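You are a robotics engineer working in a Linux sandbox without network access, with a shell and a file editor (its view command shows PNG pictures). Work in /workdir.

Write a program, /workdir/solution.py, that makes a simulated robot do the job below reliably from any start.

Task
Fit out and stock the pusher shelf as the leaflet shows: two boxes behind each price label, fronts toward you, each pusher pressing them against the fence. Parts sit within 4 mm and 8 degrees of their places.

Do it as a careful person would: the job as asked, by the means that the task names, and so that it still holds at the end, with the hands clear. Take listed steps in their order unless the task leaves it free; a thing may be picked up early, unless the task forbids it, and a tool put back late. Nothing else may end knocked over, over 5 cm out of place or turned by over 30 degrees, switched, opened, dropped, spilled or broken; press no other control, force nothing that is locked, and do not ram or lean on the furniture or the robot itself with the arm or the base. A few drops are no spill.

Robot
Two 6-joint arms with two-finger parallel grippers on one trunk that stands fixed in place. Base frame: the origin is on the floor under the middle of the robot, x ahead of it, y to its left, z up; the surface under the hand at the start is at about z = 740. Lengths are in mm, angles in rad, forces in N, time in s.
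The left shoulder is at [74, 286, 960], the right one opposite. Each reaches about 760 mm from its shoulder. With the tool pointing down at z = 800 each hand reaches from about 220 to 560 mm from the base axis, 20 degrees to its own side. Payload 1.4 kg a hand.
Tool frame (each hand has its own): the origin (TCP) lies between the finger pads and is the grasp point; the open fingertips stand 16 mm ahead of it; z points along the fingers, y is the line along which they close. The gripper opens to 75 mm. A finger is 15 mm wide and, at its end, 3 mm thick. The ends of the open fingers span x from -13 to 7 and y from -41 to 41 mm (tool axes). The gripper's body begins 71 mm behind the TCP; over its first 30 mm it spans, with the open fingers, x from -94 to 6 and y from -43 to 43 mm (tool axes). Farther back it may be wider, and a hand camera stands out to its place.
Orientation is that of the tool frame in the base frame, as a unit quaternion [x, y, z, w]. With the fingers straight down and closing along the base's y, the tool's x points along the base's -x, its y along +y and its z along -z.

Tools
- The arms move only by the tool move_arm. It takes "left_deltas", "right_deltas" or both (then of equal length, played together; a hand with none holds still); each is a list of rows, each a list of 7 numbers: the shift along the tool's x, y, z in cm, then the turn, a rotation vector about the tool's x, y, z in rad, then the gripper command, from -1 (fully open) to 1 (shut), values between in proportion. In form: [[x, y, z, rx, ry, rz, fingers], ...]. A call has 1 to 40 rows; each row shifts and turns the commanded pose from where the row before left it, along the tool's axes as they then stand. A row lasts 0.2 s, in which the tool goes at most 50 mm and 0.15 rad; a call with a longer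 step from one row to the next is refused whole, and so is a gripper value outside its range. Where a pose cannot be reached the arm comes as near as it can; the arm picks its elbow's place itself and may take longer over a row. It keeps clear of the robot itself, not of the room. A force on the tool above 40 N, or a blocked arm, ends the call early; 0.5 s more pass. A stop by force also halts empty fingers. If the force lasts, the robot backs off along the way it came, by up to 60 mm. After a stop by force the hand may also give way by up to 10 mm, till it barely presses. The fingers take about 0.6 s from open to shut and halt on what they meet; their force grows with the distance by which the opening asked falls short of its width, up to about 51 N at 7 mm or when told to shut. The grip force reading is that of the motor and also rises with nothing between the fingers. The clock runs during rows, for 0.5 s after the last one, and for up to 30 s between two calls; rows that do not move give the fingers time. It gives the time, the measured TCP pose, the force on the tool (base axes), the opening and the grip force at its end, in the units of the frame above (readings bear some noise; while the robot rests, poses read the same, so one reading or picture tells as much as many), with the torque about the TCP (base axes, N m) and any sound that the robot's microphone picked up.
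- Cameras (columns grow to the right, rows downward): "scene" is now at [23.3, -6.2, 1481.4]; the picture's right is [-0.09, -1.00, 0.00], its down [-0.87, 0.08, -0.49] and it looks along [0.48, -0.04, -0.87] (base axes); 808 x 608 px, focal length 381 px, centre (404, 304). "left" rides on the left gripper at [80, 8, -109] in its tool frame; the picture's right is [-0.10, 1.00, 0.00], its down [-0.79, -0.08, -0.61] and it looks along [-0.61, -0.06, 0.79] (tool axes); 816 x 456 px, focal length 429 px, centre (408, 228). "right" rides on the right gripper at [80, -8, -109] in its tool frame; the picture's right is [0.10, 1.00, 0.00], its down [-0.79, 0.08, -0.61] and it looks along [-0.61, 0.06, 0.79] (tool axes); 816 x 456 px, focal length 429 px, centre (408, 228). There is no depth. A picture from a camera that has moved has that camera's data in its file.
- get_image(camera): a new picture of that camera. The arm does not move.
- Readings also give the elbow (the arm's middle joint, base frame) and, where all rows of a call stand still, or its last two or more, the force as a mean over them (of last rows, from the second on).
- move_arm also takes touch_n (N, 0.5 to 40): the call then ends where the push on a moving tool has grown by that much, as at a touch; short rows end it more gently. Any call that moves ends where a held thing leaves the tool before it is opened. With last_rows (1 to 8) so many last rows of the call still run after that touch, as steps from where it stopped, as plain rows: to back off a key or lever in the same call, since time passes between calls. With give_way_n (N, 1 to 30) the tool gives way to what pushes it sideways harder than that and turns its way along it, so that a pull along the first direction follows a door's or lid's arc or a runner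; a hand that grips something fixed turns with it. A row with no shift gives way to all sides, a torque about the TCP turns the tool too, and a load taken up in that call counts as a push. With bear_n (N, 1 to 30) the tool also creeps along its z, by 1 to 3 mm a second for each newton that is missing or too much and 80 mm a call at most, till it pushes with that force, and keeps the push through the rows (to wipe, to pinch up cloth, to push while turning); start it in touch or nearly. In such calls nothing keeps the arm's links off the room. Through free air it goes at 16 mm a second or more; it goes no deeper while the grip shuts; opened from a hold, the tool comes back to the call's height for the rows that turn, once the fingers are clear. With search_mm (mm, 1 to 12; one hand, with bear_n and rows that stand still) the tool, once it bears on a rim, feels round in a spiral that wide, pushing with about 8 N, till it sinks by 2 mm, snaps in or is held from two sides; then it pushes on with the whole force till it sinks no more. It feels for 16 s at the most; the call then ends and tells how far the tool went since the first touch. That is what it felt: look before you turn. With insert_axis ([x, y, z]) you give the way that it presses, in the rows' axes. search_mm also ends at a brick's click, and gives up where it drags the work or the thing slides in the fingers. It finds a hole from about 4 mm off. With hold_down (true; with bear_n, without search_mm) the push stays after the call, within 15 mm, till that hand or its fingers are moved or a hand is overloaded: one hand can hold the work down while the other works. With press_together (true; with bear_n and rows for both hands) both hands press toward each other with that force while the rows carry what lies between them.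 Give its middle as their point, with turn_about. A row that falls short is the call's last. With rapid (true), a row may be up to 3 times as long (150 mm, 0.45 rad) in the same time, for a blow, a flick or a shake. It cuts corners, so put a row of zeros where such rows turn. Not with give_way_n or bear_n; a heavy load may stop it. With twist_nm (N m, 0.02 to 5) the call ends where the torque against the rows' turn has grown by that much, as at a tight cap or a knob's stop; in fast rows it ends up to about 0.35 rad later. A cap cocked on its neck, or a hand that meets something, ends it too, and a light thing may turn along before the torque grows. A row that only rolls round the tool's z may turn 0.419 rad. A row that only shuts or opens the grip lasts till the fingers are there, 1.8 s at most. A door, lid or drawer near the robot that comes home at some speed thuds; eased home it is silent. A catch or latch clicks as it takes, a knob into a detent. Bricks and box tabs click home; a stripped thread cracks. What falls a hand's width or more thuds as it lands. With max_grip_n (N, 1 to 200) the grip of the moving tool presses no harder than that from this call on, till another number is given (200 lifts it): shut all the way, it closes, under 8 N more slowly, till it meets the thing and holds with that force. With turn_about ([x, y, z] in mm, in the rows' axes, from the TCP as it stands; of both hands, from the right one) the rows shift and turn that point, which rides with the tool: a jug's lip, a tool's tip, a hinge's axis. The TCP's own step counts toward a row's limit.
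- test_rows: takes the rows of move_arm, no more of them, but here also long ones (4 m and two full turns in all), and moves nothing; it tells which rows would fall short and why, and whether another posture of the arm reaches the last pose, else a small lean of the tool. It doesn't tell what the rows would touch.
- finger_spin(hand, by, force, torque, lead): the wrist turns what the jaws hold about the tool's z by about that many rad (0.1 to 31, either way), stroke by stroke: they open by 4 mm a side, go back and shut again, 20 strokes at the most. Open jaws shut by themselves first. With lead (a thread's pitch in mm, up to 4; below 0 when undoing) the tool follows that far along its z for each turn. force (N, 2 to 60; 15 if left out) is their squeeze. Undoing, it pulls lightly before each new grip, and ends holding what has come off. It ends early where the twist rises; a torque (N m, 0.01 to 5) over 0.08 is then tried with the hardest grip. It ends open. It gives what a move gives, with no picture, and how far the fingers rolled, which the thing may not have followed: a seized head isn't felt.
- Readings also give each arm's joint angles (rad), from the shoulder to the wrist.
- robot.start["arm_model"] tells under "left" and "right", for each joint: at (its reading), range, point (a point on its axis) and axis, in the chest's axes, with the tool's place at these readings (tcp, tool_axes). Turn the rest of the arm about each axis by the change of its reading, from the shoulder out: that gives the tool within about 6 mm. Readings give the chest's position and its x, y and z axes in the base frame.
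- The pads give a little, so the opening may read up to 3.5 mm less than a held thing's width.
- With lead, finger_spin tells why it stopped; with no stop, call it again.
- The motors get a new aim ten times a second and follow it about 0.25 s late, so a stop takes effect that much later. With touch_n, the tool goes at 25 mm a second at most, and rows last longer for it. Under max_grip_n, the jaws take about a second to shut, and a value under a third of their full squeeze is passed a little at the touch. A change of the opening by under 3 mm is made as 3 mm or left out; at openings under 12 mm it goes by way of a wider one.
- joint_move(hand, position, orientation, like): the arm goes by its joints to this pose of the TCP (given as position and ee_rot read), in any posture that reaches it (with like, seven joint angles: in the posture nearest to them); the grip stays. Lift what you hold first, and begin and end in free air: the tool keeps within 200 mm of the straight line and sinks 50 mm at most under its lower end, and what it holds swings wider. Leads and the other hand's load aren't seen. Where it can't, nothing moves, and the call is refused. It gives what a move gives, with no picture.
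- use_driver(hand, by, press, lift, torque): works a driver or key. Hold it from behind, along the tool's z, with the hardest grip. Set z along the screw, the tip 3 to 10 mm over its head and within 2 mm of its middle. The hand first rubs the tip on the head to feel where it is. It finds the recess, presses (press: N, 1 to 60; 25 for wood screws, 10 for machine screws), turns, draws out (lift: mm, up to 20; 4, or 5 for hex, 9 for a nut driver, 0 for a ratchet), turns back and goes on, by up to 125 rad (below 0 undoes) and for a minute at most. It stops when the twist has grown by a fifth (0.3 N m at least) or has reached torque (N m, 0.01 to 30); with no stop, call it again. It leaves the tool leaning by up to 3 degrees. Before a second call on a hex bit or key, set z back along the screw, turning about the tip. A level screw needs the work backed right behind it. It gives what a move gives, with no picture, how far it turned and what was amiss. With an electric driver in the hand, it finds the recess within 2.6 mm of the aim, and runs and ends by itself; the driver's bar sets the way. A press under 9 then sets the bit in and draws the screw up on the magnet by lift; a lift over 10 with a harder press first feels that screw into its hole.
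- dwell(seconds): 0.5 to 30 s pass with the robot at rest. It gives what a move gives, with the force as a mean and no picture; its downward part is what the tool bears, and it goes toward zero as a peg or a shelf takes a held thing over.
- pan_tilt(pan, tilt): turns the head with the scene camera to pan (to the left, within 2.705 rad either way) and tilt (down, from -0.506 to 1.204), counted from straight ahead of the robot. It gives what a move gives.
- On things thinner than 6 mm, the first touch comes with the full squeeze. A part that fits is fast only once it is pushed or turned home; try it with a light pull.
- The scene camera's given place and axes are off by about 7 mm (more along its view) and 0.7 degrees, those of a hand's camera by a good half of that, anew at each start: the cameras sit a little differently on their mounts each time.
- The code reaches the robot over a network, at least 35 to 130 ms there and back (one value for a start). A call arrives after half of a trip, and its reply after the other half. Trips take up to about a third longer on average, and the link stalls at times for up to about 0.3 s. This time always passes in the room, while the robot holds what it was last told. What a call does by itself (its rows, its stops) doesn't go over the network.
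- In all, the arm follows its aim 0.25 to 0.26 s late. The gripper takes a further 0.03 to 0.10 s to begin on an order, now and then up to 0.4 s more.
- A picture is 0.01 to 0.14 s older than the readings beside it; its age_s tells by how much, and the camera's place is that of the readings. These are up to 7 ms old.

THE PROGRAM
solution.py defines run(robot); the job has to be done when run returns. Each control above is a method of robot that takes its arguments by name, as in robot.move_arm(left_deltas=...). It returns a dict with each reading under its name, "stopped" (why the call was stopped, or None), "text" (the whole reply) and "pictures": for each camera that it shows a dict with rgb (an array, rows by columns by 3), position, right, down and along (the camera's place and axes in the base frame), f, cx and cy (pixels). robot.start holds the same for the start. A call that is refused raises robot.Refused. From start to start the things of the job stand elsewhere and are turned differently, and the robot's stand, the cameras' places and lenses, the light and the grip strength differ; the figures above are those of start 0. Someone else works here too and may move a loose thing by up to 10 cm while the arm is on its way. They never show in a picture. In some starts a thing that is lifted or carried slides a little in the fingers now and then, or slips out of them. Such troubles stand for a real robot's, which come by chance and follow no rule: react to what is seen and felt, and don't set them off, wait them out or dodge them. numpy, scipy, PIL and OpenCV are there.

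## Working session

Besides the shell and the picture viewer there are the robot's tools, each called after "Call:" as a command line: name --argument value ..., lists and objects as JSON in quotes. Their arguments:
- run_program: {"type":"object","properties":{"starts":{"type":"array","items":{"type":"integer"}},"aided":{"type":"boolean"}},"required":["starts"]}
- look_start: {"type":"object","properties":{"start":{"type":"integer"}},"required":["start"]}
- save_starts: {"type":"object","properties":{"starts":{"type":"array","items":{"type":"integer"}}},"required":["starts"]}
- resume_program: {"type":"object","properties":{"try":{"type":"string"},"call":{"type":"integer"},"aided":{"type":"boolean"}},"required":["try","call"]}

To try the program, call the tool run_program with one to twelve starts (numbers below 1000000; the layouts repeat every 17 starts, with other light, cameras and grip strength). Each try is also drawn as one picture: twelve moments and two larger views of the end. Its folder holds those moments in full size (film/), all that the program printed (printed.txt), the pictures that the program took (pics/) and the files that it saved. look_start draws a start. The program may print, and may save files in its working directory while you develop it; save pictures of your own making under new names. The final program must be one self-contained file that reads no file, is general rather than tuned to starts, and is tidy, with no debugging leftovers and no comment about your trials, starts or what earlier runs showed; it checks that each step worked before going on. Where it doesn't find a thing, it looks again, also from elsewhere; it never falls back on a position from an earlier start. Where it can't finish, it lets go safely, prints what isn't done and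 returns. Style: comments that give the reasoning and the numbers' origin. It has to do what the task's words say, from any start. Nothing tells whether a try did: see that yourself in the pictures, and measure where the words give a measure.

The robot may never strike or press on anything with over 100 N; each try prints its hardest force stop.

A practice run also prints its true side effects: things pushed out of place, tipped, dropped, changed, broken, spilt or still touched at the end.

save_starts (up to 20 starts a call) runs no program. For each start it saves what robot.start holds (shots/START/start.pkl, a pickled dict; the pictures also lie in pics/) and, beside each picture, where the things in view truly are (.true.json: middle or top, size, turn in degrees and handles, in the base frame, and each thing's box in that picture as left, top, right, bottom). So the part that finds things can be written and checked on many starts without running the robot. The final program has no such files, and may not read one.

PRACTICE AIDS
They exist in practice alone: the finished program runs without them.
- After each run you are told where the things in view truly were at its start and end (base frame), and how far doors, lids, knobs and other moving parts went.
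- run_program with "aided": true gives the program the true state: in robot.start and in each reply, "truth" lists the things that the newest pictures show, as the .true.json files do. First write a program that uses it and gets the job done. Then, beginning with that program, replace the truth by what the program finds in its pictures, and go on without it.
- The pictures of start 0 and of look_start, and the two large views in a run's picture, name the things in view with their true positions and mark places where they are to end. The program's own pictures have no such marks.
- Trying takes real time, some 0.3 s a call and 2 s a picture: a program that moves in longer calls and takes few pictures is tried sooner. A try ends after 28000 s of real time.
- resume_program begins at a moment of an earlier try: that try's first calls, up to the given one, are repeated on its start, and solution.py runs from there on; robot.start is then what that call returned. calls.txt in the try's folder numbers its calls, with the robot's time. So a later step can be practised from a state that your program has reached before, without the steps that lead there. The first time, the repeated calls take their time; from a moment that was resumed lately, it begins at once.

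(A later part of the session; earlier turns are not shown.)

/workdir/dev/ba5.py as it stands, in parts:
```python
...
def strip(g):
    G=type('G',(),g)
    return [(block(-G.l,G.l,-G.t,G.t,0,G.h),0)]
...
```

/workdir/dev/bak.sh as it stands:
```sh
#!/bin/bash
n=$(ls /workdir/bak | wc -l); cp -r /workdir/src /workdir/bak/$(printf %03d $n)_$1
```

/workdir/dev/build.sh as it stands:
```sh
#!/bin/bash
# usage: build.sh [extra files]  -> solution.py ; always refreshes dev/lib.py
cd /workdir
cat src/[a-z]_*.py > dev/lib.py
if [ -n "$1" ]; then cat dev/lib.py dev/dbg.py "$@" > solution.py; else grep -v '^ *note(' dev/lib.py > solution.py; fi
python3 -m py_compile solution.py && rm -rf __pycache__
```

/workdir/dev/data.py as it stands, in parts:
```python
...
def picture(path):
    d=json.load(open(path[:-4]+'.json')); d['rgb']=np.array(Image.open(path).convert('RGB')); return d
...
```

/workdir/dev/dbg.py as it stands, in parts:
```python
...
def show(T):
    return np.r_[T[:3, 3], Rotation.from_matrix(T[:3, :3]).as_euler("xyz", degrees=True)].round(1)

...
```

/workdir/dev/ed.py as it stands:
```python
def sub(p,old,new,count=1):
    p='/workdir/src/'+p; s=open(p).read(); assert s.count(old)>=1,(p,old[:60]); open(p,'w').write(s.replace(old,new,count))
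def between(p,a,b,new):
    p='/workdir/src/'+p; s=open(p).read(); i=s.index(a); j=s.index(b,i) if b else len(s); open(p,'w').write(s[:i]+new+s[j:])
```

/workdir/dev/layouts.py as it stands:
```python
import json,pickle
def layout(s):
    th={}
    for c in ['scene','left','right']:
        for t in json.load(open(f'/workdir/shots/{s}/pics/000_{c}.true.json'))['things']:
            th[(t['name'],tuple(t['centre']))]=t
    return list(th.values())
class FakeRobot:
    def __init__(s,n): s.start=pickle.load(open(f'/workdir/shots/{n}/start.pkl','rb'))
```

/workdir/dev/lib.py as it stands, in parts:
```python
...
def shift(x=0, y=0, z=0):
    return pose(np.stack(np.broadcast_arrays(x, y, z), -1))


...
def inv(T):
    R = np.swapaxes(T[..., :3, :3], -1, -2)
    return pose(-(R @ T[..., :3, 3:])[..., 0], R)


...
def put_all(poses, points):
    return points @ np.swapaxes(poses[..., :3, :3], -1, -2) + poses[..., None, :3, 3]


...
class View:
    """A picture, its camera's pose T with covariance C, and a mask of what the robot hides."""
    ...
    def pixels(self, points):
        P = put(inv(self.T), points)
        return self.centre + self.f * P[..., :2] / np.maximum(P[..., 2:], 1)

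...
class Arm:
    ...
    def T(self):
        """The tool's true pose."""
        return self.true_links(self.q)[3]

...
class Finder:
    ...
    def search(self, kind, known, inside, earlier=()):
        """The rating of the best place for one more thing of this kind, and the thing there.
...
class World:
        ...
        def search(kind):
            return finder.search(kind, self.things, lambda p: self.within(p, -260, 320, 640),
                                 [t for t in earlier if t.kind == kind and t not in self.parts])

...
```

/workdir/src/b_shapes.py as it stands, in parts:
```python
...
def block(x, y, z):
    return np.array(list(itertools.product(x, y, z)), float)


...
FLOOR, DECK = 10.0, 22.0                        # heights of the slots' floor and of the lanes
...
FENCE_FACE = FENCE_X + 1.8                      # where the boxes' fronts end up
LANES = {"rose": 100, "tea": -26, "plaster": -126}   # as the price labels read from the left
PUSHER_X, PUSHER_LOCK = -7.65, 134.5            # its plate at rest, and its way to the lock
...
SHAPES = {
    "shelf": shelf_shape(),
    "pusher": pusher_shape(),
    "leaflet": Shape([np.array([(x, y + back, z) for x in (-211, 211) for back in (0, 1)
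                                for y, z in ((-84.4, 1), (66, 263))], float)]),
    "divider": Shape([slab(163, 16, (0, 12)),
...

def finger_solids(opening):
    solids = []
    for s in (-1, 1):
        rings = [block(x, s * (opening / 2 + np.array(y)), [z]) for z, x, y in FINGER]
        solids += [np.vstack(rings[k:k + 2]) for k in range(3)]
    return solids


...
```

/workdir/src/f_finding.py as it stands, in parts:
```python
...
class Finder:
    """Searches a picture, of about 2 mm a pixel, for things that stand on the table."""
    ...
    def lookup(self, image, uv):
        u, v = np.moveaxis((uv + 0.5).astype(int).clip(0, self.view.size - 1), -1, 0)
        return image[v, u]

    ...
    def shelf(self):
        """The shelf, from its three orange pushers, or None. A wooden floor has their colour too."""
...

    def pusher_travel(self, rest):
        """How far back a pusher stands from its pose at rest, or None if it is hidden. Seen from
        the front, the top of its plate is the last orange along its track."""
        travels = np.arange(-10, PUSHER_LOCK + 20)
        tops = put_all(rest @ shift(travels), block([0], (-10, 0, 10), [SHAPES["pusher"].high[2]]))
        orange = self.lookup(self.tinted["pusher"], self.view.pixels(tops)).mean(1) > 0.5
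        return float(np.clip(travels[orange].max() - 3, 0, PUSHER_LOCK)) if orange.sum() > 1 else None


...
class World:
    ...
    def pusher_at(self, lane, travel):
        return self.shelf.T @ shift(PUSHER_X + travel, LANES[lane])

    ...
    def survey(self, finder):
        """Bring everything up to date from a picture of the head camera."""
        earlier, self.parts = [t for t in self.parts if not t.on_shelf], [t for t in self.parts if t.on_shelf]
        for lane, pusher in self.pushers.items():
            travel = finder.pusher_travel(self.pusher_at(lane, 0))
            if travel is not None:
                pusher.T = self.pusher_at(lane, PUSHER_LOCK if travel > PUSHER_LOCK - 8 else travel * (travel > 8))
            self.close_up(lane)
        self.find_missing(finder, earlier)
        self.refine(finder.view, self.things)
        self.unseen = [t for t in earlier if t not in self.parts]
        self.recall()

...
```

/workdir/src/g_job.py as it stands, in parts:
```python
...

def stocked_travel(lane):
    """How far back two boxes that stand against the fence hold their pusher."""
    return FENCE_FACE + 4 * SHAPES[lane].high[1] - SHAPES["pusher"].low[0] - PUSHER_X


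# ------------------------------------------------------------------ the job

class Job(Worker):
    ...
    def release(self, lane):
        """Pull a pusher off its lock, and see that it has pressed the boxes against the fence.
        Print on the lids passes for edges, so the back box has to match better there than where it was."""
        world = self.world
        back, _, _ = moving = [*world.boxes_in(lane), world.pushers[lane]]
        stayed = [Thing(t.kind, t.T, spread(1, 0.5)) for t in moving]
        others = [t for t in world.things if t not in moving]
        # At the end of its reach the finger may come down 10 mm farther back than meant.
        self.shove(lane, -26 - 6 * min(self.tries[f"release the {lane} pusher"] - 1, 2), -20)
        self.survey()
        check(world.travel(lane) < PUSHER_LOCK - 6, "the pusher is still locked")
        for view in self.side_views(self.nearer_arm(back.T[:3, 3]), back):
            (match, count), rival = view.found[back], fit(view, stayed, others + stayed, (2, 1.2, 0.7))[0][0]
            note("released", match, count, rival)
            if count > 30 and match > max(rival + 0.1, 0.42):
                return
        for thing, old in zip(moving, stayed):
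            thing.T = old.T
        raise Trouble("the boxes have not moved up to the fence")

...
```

```bash
cd /workdir; ls runs/043_start130 | head -8; for r in runs/0[3-4]*; do for f in $r/log.txt $r/notes.txt; do [ -f $f ] && grep -h "released" $f | sed "s|^|$(basename $r) |"; done; done > /tmp/rel.txt; wc -l /tmp/rel.txt; cat dev/range.sh; cat dev/log.py
```

```text
calls.txt
fault.txt
film
film.png
log.txt
looks.pkl
o0006.jpg
o0011.jpg
85 /tmp/rel.txt
f () 
{ 
    awk -v a=$2 -v b=$3 '{n=substr($1,2)+0} n>=a && n<=b' runs/$1/log.txt | sed 's/ sh0.*corr/ corr/; s/\[.stops so.*//' | cut -c1-170
}

# ---- logging for practice runs
LOG = open("log.txt", "w", buffering=1)
LOOKS = open("looks.pkl", "wb")
def note(*a):
    if a[0] == "   bias": SPY.bias_pic = SPY.pics
    if a[0] == "   found" and a[2] > 0.5: return
    print(f"[{SPY.calls} {SPY.clock:.0f}]", *[np.round(x, 2) if isinstance(x, (float, np.ndarray)) else x for x in a], file=LOG)

class Spy:
    """Counts calls and keeps the last truth."""
    def __init__(s, robot):
        s.robot, s.start, s.Refused = robot, robot.start, robot.Refused
        s.pics = s.bias_pic = 0
        s.calls, s.clock, s.truth, s.frame = 0, 0, robot.start.get("truth"), None
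    def __getattr__(s, name):
        def call(**k):
            r = getattr(s.robot, name)(**k)
            s.calls += 1; s.clock = r.get("clock", s.clock)
            if name == "get_image": s.truth = r.get("truth"); s.pics += 1
            said = [l for l in r["text"].split("\n") if l and not l.startswith(("left_", "right_", "chest", "head", "clock", "left joints", "right joints", "stops so far"))]
            if name != "get_image" and (said or r["stopped"]): note("   SAID", r["stopped"], said)
            return r
        return call

def true_of(thing, beyond=0):
    c = [t for t in SPY.truth or [] if KINDS.get(t["name"]) == thing.item]
    if not c: return None
    T = SPY.frame @ thing.T
    mid = put(T, (thing.shape.low + thing.shape.high) / 2)
    t = min(c, key=lambda t: np.linalg.norm(np.array(t["centre"]) - mid))
    yaw = t["yaw"] + (90 if thing.kind == "divider" else 0) - yaw_of(T) / DEG
    yaw = (yaw + 180) % 360 - 180 if thing.kind not in ("divider", "fence") and thing.inspected else (yaw + 90) % 180 - 90
    tilt = np.degrees(np.arccos(min(1, T[2, 2]))); d = (np.array(t['centre']) - mid) @ T[:3, :3]
    if max(np.abs(d).max(), abs(yaw)) < beyond: return None
    return f"true-est {d.round(1)} dyaw {yaw:.1f} tilt {t['tilt']} (est {tilt:.0f})"

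def keep(view, world, flip):
    Image.fromarray(overlay(view, world.things, k=1, flip=flip)).save(f"o{SPY.calls:04d}.jpg", quality=88)

_sight = Worker.sight
def sight(self, arm, wanted=None, reach=9):
    x0 = arm.T
    w = self.world; before = [(t.kind, t.T, t.home, t.inspected) for t in w.things]; state = {k: v for k, v in arm.__dict__.items() if k not in ("robot", "held", "mishaps", "likeness")}
    view = _sight(self, arm, wanted, reach)
    pickle.dump(dict(call=SPY.calls, pic=SPY.pics, before=before, after=[t.T for t in w.things], arm=state, T=view.T, C=view.C, truth=SPY.truth, frame=SPY.frame, reach=reach, bias_pic=SPY.bias_pic,
                     wanted=w.things.index(wanted) if wanted else None, held=w.things.index(arm.held) if arm.held else None), LOOKS); LOOKS.flush()
    t = wanted or arm.held
    note("  look", arm.name[0], " ".join(f"{k.kind[:2]}{m:.2f}/{c}" for k, (m, c) in view.found.items() if c > 15), "corr", tw(inv(x0) @ arm.T), true_of(t) if t else "", f"w={arm.opening}")
    keep(view, self.world, True)
    return view
Worker.sight = sight

_survey = Job.survey
def survey(self):
    view = _survey(self)
    w = self.world
    if SPY.truth:
        if SPY.frame is None:
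            # rigid map from my world frame to the true one, from the parts
            A = np.array([t.T[:2, 3] for t in w.parts]); tr = true_things(SPY.truth)
            B = np.array([min((u for u in tr if u.kind == t.kind), key=lambda u: np.linalg.norm(u.T[:2, 3] - t.T[:2, 3])).T[:2, 3] for t in w.parts])
            a, b = A - A.mean(0), B - B.mean(0); yaw = np.arctan2((a[:, 0] * b[:, 1] - a[:, 1] * b[:, 0]).sum(), (a * b).sum())
            S = shift(*B.mean(0)) @ turn(2, yaw) @ shift(*-A.mean(0)) @ w.shelf.T
            S = standing(round((S[0, 3] - 6) / 50) * 50 + 6, round(S[1, 3] / 50) * 50, 0)
            SPY.frame = S @ inv(w.shelf.T); note("shelf", show(w.shelf.T), show(S))
        for t in SPY.truth:
            if t.get("tilt", 0) > 3 and t["name"] != "leaflet": note("TILTED", t)
        for t in w.parts:
            s = true_of(t, 4)
            if s: note("  OFF", t.kind, t.home, s)
    note("survey: pushers", [round(w.travel(k), 1) for k in LANES], "missing", w.missing())
    keep(view, w, False)
    return view
Job.survey = survey

_run = run
def run(robot):
    global SPY
    SPY = Spy(robot); t0 = time.time()
    try:
        _run(SPY)
    finally:
        print("real", round(time.time() - t0), "cpu", round(time.process_time()), "calls", SPY.calls)

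_work_note = note
def dump(job, name):
    w = job.world
    d = dict(arms=[{k: v for k, v in a.__dict__.items() if k not in ("robot", "held", "mishaps", "likeness")} for a in job.arms],
             shelf=w.shelf.T, leaflet=w.leaflet.T, pushers={k: p.T for k, p in w.pushers.items()}, ground=w.ground,
             parts=[(t.kind, t.T, t.home, t.inspected) for t in w.parts], frame=SPY.frame)
    pickle.dump(d, open(name, "wb"))
_survey2 = Job.survey
def survey2(self):
    view = _survey2(self)
    dump(self, f"s{SPY.calls:04d}.pkl")
    return view
Job.survey = survey2

import faulthandler, resource
FAULT = open("fault.txt", "w"); faulthandler.enable(FAULT)
_survey3 = Job.survey
def survey3(self):
    note("   rss", resource.getrusage(resource.RUSAGE_SELF).ru_maxrss // 1024)
    return _survey3(self)
Job.survey = survey3
```

View /workdir/runs/044_start145/pics/436_scene.png

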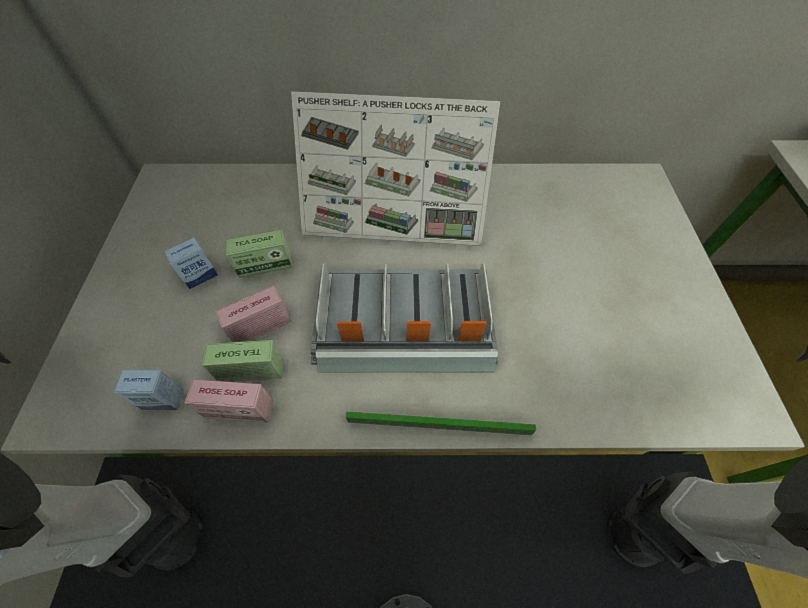

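```bash
cd /workdir; python3 - <<'E'
import re
n=0
for l in open('/tmp/rel.txt'):
    m=re.search(r'released (\S+) (\S+) (\S+)',l)
    if not m: continue
    a,c,b=map(float,m.groups())
    if not (c>30 and a>max(b+0.1,0.42)): print(l.strip())
E
ls runs | cut -c1-3 | uniq -c | tr '\n' ' '; echo; grep -l "slipped" runs/0[2-4]*/printed.txt | wc -l;  grep -h "slipped" runs/0[2-4]*/printed.txt | sort | uniq -c | sort -rn | head -30; ls -d runs/0[2-4]* | wc -l
```

```text
042_start130 [964 1445] released 0.41 83 0.21
042_start130 [968 1451] released 0.36 89 0.24
042_start130 [972 1457] released 0.29 79 0.13
042_start130 [998 1494] released 0.37 83 0.22
042_start130 [1001 1499] released 0.24 73 0.18
042_start130 [1004 1506] released 0.23 80 0.14
042_start130 [1031 1544] released 0.36 65 0.2
042_start130 [1034 1549] released 0.22 73 0.24
042_start130 [1037 1556] released 0.27 79 0.17
042_start130 [1064 1594] released 0.37 87 0.21
042_start130 [1067 1599] released 0.24 97 0.21
042_start130 [1070 1606] released 0.24 82 0.16
042_start130 [1096 1643] released 0.36 88 0.19
042_start130 [1099 1648] released 0.2 76 0.25
042_start130 [1102 1655] released 0.27 79 0.16
042_start130 [1127 1692] released 0.22 69 0.17
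042_start130 [1130 1695] released 0.2 65 0.24
042_start130 [1133 1702] released 0.25 80 0.14
042_start130 [1159 1739] released 0.3 90 0.23
042_start130 [1162 1744] released 0.3 98 0.24
042_start130 [1165 1749] released 0.18 83 0.15
042_start130 [1191 1786] released 0.34 85 0.2
042_start130 [1194 1791] released 0.17 78 0.24
042_start130 [1197 1798] released 0.23 82 0.13
042_start130 [1222 1834] released 0.3 88 0.22
042_start130 [1225 1839] released 0.26 89 0.25
042_start130 [1229 1847] released 0.19 82 0.15
042_start130 [1253 1883] released 0.24 68 0.19
042_start130 [1256 1886] released 0.29 84 0.23
042_start130 [1259 1890] released 0.36 55 0.11
042_start130 [1286 1928] released 0.35 71 0.17
042_start130 [1289 1931] released 0.22 131 0.17
042_start130 [1293 1938] released 0.31 51 0.09
042_start130 [1320 1975] released 0.31 68 0.2
042_start130 [1324 1979] released 0.2 113 0.12
042_start130 [1328 1986] released 0.21 54 0.07
      1 002       1 003       1 004       1 005       1 006       1 007       1 008       1 009       1 010       1 011       1 012       1 013      12 014       1 015       1 016       6 017       2 018       6 019       8 020      10 021       8 022      10 023      12 024      12 025       4 026      12 027       1 028       1 029       1 030       1 031       2 032       1 033       6 034       2 035       8 036      12 037       4 038       6 039       6 040       5 041      12 042       6 043      12 044 
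35
     71 price strip: the strip has slipped out of the fingers
      4 front tea box: the tea has slipped out of the fingers
      3 fence: the fence has slipped out of the fingers
      3 back tea box: the tea has slipped out of the fingers
      2 price strip: the fallen strip has slipped out of the fingers
      2 front plaster box: the plaster has slipped out of the fingers
      2 back rose box: the rose has slipped out of the fingers
      1 front rose box: the rose has slipped out of the fingers
162
```

```bash
cd /workdir; cat src/d_arm.py
```

```text
# ------------------------------------------------------------------ the arms

class Trouble(Exception):
    """A step went wrong in a way that a fresh look and another try may mend."""


def check(condition, trouble):
    if not condition:
        raise Trouble(trouble)


class Arm:
    """One arm, steered by its true poses. Its errors are learnt with a Kalman filter: the seat of
    its base (6 numbers), joint offsets (6), sag per torque (6) and the camera's seat (6)."""

    SAG = np.array([0, 0.06, 0.12, 1.0, 1.0, 0]) * DEG          # usual values, per N m
    SCATTER = spread(0.5, 0.15)                                 # what the model leaves unexplained
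    DRIFT = np.diag(np.r_[[0.4] * 3, np.zeros(6), [0.1 * DEG] * 3, np.zeros(12)] ** 2)   # with each swing

    def __init__(self, robot, name):
        self.robot, self.name, self.side = robot, name, SIDE[name]
        self.held, self.grip, self.likeness = None, None, None  # a thing, its pose in the tool, its looks
        self.gripped, self.release = 0.0, 0.0                   # the openings that hold it and let it go
        self.swung = False                                      # whether it hangs loosely in the fingers
        self.load = 0.0                                         # kg
        self.mishaps = collections.Counter()                    # per grip, so that retries vary
        self.strain = np.zeros(6)                               # by how much moves have fallen short
        self.forget()
        self.take(robot.start)
        self.fingers = -1.0
        self.mount = inv(self.read) @ View(robot.start["pictures"][name]).given

    def forget(self):
        """Start from the errors that the robot's description leads one to expect."""
        self.calibrated = False
        self.x = np.r_[np.zeros(12), self.SAG, np.zeros(6)]
        self.P = np.diag(np.r_[[12] * 3, [0.7 * DEG] * 3, np.array([1, 1, 1, 3, 3, 3]) * DEG,
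                               0.7 * self.SAG + 1e-5, 3, 3, 5, [0.3 * DEG] * 3] ** 2)

    def take(self, reply):
        """Note the readings. The joint angles tell the tool's turn more finely than ee_rot."""
        angles = np.delete(reply[self.name + "_joint angles"], 2)
        self.read = pose(reply[self.name + "_position"], links(self.side, angles)[3][:3, :3])
        self.q = solve_joints(self.side, self.read)
        self.opening = reply[self.name + "_gripper_width"]
        self.stopped = reply["stopped"]

    def base(self, x):
        seat = shift(60, 300 * self.side, 900)
        return seat @ twist(x[:6]) @ inv(seat)

    def joint_errors(self, q, x):
        return x[6:12] + x[12:18] * gravity_torques(self.side, q, self.load)

    def true_links(self, q, x=None):
        x = self.x if x is None else x
        return [self.base(x) @ T for T in links(self.side, q + self.joint_errors(q, x))]

    @property
    def T(self):
        """The tool's true pose."""
        return self.true_links(self.q)[3]

    @property
    def camera_seat(self):
        return self.mount @ twist(self.x[18:])

    def joints_for(self, T):
        """The readings at which the tool is truly at T."""
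        q = solve_joints(self.side, inv(self.base(self.x)) @ T)
        return q - self.joint_errors(q - self.x[6:12], self.x)

    def room(self, T):
        return joint_room(self.joints_for(T))

    def solids(self):
        """Rough hulls of the whole arm, for masking it in pictures."""
        *joints, tool = self.true_links(self.q)
        ball = block(*[(-48, 48)] * 3)
        balls = [put(T, ball) for T in joints + [tool @ shift(*-TCP)]]
        return ([np.vstack(balls[k:k + 2]) for k in range(3)]
                + [put(tool, s) for s in hand_solids(self.opening)])

    # ---- learning

    def place(self, view, doubt=0):
        """Give a hand picture the pose and covariance that follow from what is known of the arm."""
        def camera(x):
            return self.true_links(q, x)[3] @ self.mount @ twist(x[18:])

        q = solve_joints(self.side, view.given @ inv(self.mount))
        view.T, view.P = camera(self.x), self.P + doubt * self.DRIFT
        view.slopes = np.array([untwist(inv(view.T) @ camera(self.x + d)) for d in 1e-5 * np.eye(24)]).T * 1e5
        view.C = view.slopes @ view.P @ view.slopes.T + self.SCATTER
        view.expected = view.T, view.C

    def look(self):
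        view = View(self.robot.get_image(camera=self.name)["pictures"][self.name])
        self.place(view)
        tool = view.T @ inv(self.camera_seat)
        view.hidden = view.cover([put(tool, s) for s in hand_solids(self.opening)[:8]], 4)
        return view

    def learn(self, view):
        """Take over what a fit against the shelf has told about the camera's pose."""
        T0, C0 = view.expected
        gain = view.P @ view.slopes.T @ np.linalg.inv(C0)
        self.x = self.x + gain @ untwist(inv(T0) @ view.T)
        self.P = view.P - gain @ (C0 - view.C) @ gain.T

    def find_fingers(self):
        """Learn the camera's seat from the fingers' outline."""
        view = self.look()
        view.hidden[:] = False
        view.hidden[335:] = True                # below this row the slides join the outline
        # The fingers are the darkest thing in sight; clipping the rest removes its edges.
        view.T = self.camera_seat
        inside = view.cover(finger_solids(self.opening)) & ~view.hidden
        view.image = np.minimum(view.image, 1.7 * np.percentile(view.image[inside], 60))
        fingers = Thing("fingers", pose(), shape=Shape(finger_solids(self.opening)))
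        T0, view.C = view.T, self.P[18:, 18:].copy()
        C0 = view.C
        for widths in ((20, 14, 10, 7, 5, 3), (2, 1.2, 0.7)):
            # Wide rounds only bring the outline near; the covariance must not hold them back.
            view.C = C0 * (25 if widths[0] > 2 else 1)
            match = fit(view, [fingers], [fingers], widths, outline_only=True)[0][0]
        if match > 0.45:
            C = view.C + spread(0.2, 0.05)
            gain = self.P[:, 18:] @ np.linalg.inv(C0)
            self.x = self.x + gain @ untwist(inv(T0) @ view.T)
            self.P = self.P - gain @ (C0 - C) @ gain.T
        note("   fingers", match)

    def hold(self, thing, grip, release):
        """Note that the fingers hold a thing at this pose in the tool, and how it looks there."""
        self.held, self.grip, self.release, self.gripped, self.swung = thing, grip, release, self.opening, False
        self.likeness = Likeness(self.look(), self.camera_seat, thing.shape, grip, self.opening)
        note("   bias", "opening", self.opening)

    def check_grip(self, view):
        """Follow a slide of the held thing, if it is larger than the scatter of what is seen."""
        likeness, seen = self.likeness.follow(view)
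        corners = self.held.shape.corners
        moved = np.linalg.norm(put(seen, corners) - put(self.grip, corners), axis=1).max()
        note("   slide", tw(seen @ inv(self.likeness.grip))[[0, 2, 4]], moved, likeness)
        if likeness > 0.3 and moved > (1.5 if self.held.kind in LANES else 0.035 * corners.max()):
            self.grip = seen
        self.swung |= likeness < 0.3 or abs(self.turned()) > 12 * DEG
        self.held.T = self.T @ self.grip

    def turned(self):
        """The angle by which the held thing has turned between the pads."""
        return untwist(self.grip @ inv(self.likeness.grip))[4]

    def tool_for(self, T):
        """The tool's pose that leaves the held thing at T. One that hangs loosely turns back by
        itself as it is set down."""
        return T @ inv(turn(1, -self.turned() * self.swung) @ self.grip)

    # ---- moving

    def rows_through(self, readings, step):
        """Rows that lead from the first reading through the others, at most `step` mm each."""
        rows, (at, *readings) = [], readings
        for T in readings:
            v = untwist(inv(at) @ T)
            n = int(max(np.linalg.norm(v[:3]) / step, np.linalg.norm(v[3:]) / 0.14)) + 1
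            for k in range(n):
                along = twist(v * k / n)[:3, :3].T @ v[:3]
                rows.append([*(along / n / 10), *(v[3:] / n), self.fingers])
            at = T
        return rows

    def play(self, rows, **options):
        rows = [[float(number) for number in row] for row in rows]
        for k in range(0, len(rows), 40):
            self.take(self.robot.move_arm(**{self.name + "_deltas": rows[k:k + 40]}, **options))
            if thing := self.held:
                thing.T = self.T @ self.grip
                if self.opening < 0.5 * self.gripped:
                    self.held, self.load = None, 0.0
                    thing.T = standing(*thing.T[:2, 3], yaw_of(thing.T))
                    thing.home, thing.inspected = None, False
                    raise Trouble(f"the {thing.kind} has slipped out of the fingers")
            if self.stopped:
                break
        return self.stopped

    def still(self, count=1):
        return [[0, 0, 0, 0, 0, 0, self.fingers]] * count

    def move(self, *poses, step=30, **options):
        """Straight moves through true poses. Returns why it stopped early, or None."""
        q = self.joints_for(np.array(poses))
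        check(joint_room(q).min() > -0.02, "the way leads out of reach")
        readings = [self.read, *links(self.side, q)[3]]
        stopped = self.play(self.rows_through(readings, step), **options)
        self.strain = np.zeros(6) if stopped else self.strain + untwist(inv(self.read) @ readings[-1])
        return stopped

    def relax(self):
        """Take back what the moves since the last `settle` have fallen short by, so that the tool
        no longer presses on what stopped it."""
        self.play(self.rows_through([self.read, self.read @ twist(-self.strain)], 10))
        self.strain = np.zeros(6)

    def swing(self, *courses):
        """Move through series of postures; with a load more slowly. The arm trails its aim by a
        quarter of a second, so it waits two rows at each corner lest it cut it."""
        readings, most = [self.read], np.array([42, 0.125]) * (0.6 if self.held else 1)     # mm and rad a row
        self.P = self.P + self.DRIFT
        for postures in courses:
            T = links(self.side, postures)[3]
            steps = np.linalg.norm(np.reshape([untwist(d) for d in inv(T[:-1]) @ T[1:]], (-1, 2, 3)), axis=2)
            rows = np.r_[0, (steps / most).max(1).cumsum()]
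            marks = np.r_[np.linspace(0, rows[-1], int(rows[-1]) + 2)[1:], rows[-1], rows[-1]]
            readings += list(links(self.side, np.transpose([np.interp(marks, rows, q) for q in postures.T]))[3])
        return self.play(self.rows_through(readings[:-2], 49)) or self.rest()

    def rest(self):
        """Wait until the tool stands still: after a swing the joints may still be catching up."""
        for _ in range(6):
            before = self.read
            if self.play(self.still()) or np.abs(self.read - before).max() < 0.5:
                break
            note("   RESTING", np.abs(self.read - before).max())
        return self.stopped

    def miss(self, T):
        """How far the tool is from T: mm and degrees."""
        v = untwist(inv(self.T) @ T)
        return np.linalg.norm(v[:3]), np.linalg.norm(v[3:]) / DEG

    def settle(self, T, mm=0.7, degrees=0.3, tries=4):
        """Friction leaves the tool short of its command; add the rest until it is there."""
        for _ in range(tries):
            if np.all(np.less(self.miss(T), (mm, degrees))) or self.move(T):
                break
        self.strain = np.zeros(6)

    def open_to(self, width, **options):
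        self.fingers = float(np.clip(1 - width / 37.5, -1, 1))
        return self.play(self.still(2), **options)
```

```bash
cd /workdir; cat > /tmp/e.py <<'E'
exec(open('dev/ed.py').read())
sub('f_finding.py','''    def pusher_travel(self, rest):
        """How far back a pusher stands from its pose at rest, or None if it is hidden. Seen from
        the front, the top of its plate is the last orange along its track."""
        travels = np.arange(-10, PUSHER_LOCK + 20)
        tops = put_all(rest @ shift(travels), block([0], (-10, 0, 10), [SHAPES["pusher"].high[2]]))
        orange = self.lookup(self.tinted["pusher"], self.view.pixels(tops)).mean(1) > 0.5
        return float(np.clip(travels[orange].max() - 3, 0, PUSHER_LOCK)) if orange.sum() > 1 else None
''','''    def pusher_travel(self, lane, rest):
        """How far back a pusher stands from its pose at rest, or None if that doesn't show. Seen from
        the front, the top of its plate is the last orange along its track. A box may hide it; if that
        box stands well behind where two boxes reach, the pusher can only be on its lock."""
        def shows(tinted, travels, height):
            points = put_all(rest @ shift(travels), block([0], (-10, 0, 10), [height]))
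            return self.lookup(self.tinted[tinted], self.view.pixels(points)).mean(1) > 0.5

        travels = np.arange(-10, PUSHER_LOCK + 20)
        orange = shows("pusher", travels, SHAPES["pusher"].high[2])
        if orange.sum() > 1:
            return float(np.clip(travels[orange].max() - 3, 0, PUSHER_LOCK))
        lid = shows(lane, stocked_travel(lane) + np.arange(16, 28), DECK + SHAPES[lane].high[2])
        return PUSHER_LOCK if lid.mean() > 0.6 else None
''')
sub('f_finding.py','finder.pusher_travel(self.pusher_at(lane, 0))','finder.pusher_travel(lane, self.pusher_at(lane, 0))')
blk='''def stocked_travel(lane):
    """How far back two boxes that stand against the fence hold their pusher."""
    return FENCE_FACE + 4 * SHAPES[lane].high[1] - SHAPES["pusher"].low[0] - PUSHER_X


'''
sub('g_job.py',blk,'')
sub('b_shapes.py','''def finger_solids(opening):''',blk+'''def finger_solids(opening):''')
sub('g_job.py','''            if count > 30 and match > max(rival + 0.1, 0.42):
                return
''','''            if count > 30 and max(match, rival) > 0.42 and abs(match - rival) > 0.1:
                if match > rival:
                    return
                break
''')
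E
python3 /tmp/e.py; dev/build.sh; cat > /tmp/t.py <<'E'
exec(open('/workdir/dev/data.py').read())
run='/workdir/runs/044_start147'
f=sorted(glob.glob(run+'/pics/*_scene.png'),key=lambda p:int(p.split('/')[-1].split('_')[0]))
v=View(picture(f[1])); v.hidden[:]=False; fi=Finder(v); sh=fi.shelf(); err=inv(v.given)@v.T
for p in f[-8:]:
    v=View(picture(p)); v.T=v.given@err; v.hidden[:]=False; fi=Finder(v)
    print(p[-14:],[fi.pusher_travel(k,sh.T@shift(PUSHER_X,y)) for k,y in LANES.items()])
E
OMP_NUM_THREADS=1 python3 /tmp/t.py
```

```text
/894_scene.png [None, 134.5, 131.0]
/900_scene.png [None, 134.5, 131.0]
/916_scene.png [None, 134.5, 131.0]
/933_scene.png [None, 134.5, 131.0]
/947_scene.png [None, 134.5, 131.0]
/960_scene.png [None, 134.5, 131.0]
/974_scene.png [None, 134.5, None]
/980_scene.png [None, 134.5, None]
```

```bash
cd /workdir; cat > /tmp/t.py <<'E'
exec(open('/workdir/dev/data.py').read())
for run in sorted(glob.glob('/workdir/runs/037*')+glob.glob('/workdir/runs/04[2-4]*')):
    f=sorted(glob.glob(run+'/pics/*_scene.png'),key=lambda p:int(p.split('/')[-1].split('_')[0]))
    v=View(picture(f[1])); v.hidden[:]=False; fi=Finder(v); sh=fi.shelf(); err=inv(v.given)@v.T
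    if not sh: print(run,'no shelf'); continue
    v=View(picture(f[-1])); v.T=v.given@err; v.hidden[:]=False; fi=Finder(v)
    print(run[-12:],[fi.pusher_travel(k,sh.T@shift(PUSHER_X,y)) for k,y in LANES.items()],end='; ')
E
OMP_NUM_THREADS=1 python3 /tmp/t.py; python3 dev/lint.py; dev/bak.sh r045; cp solution.py bak/solution_r045.py
```

```text
037_start114 [None, None, None]; 037_start115 [None, None, None]; 037_start116 [None, None, None]; 037_start117 [None, None, None]; 037_start118 [None, None, None]; 037_start119 [2.0, 1.0, 0.0]; 037_start120 [None, None, None]; 037_start121 [None, None, None]; 037_start122 [None, None, None]; 037_start123 [None, None, None]; 037_start124 [None, None, None]; 037_start125 [None, None, None]; 042_start126 [131.0, 132.0, 129.0]; 042_start127 [None, None, None]; 042_start128 [None, None, None]; 042_start129 [134.5, None, None]; 042_start130 [None, None, None]; 042_start131 [None, None, None]; 042_start132 [None, None, None]; 042_start133 [None, None, None]; 042_start134 [None, None, None]; 042_start135 [None, None, None]; 042_start136 [None, None, None]; 042_start137 [None, None, None]; 043_start126 [None, None, None]; 043_start129 [None, None, None]; 043_start130 [None, None, None]; 043_start135 [None, None, None]; 043_start137 [None, None, None]; 043_start141 [None, None, None]; 044_start142 [None, None, None]; 044_start143 [None, None, None]; 044_start144 [None, None, None]; 044_start145 [0.0, 0.0, 1.0]; 044_start146 [None, None, None]; 044_start147 [None, 134.5, None]; 044_start148 [None, None, None]; 044_start149 [None, None, None]; 044_start150 [None, None, None]; 044_start151 [None, None, None]; 044_start152 [None, None, None]; 044_start153 [None, None, None]; never read set()
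2283 lines
```

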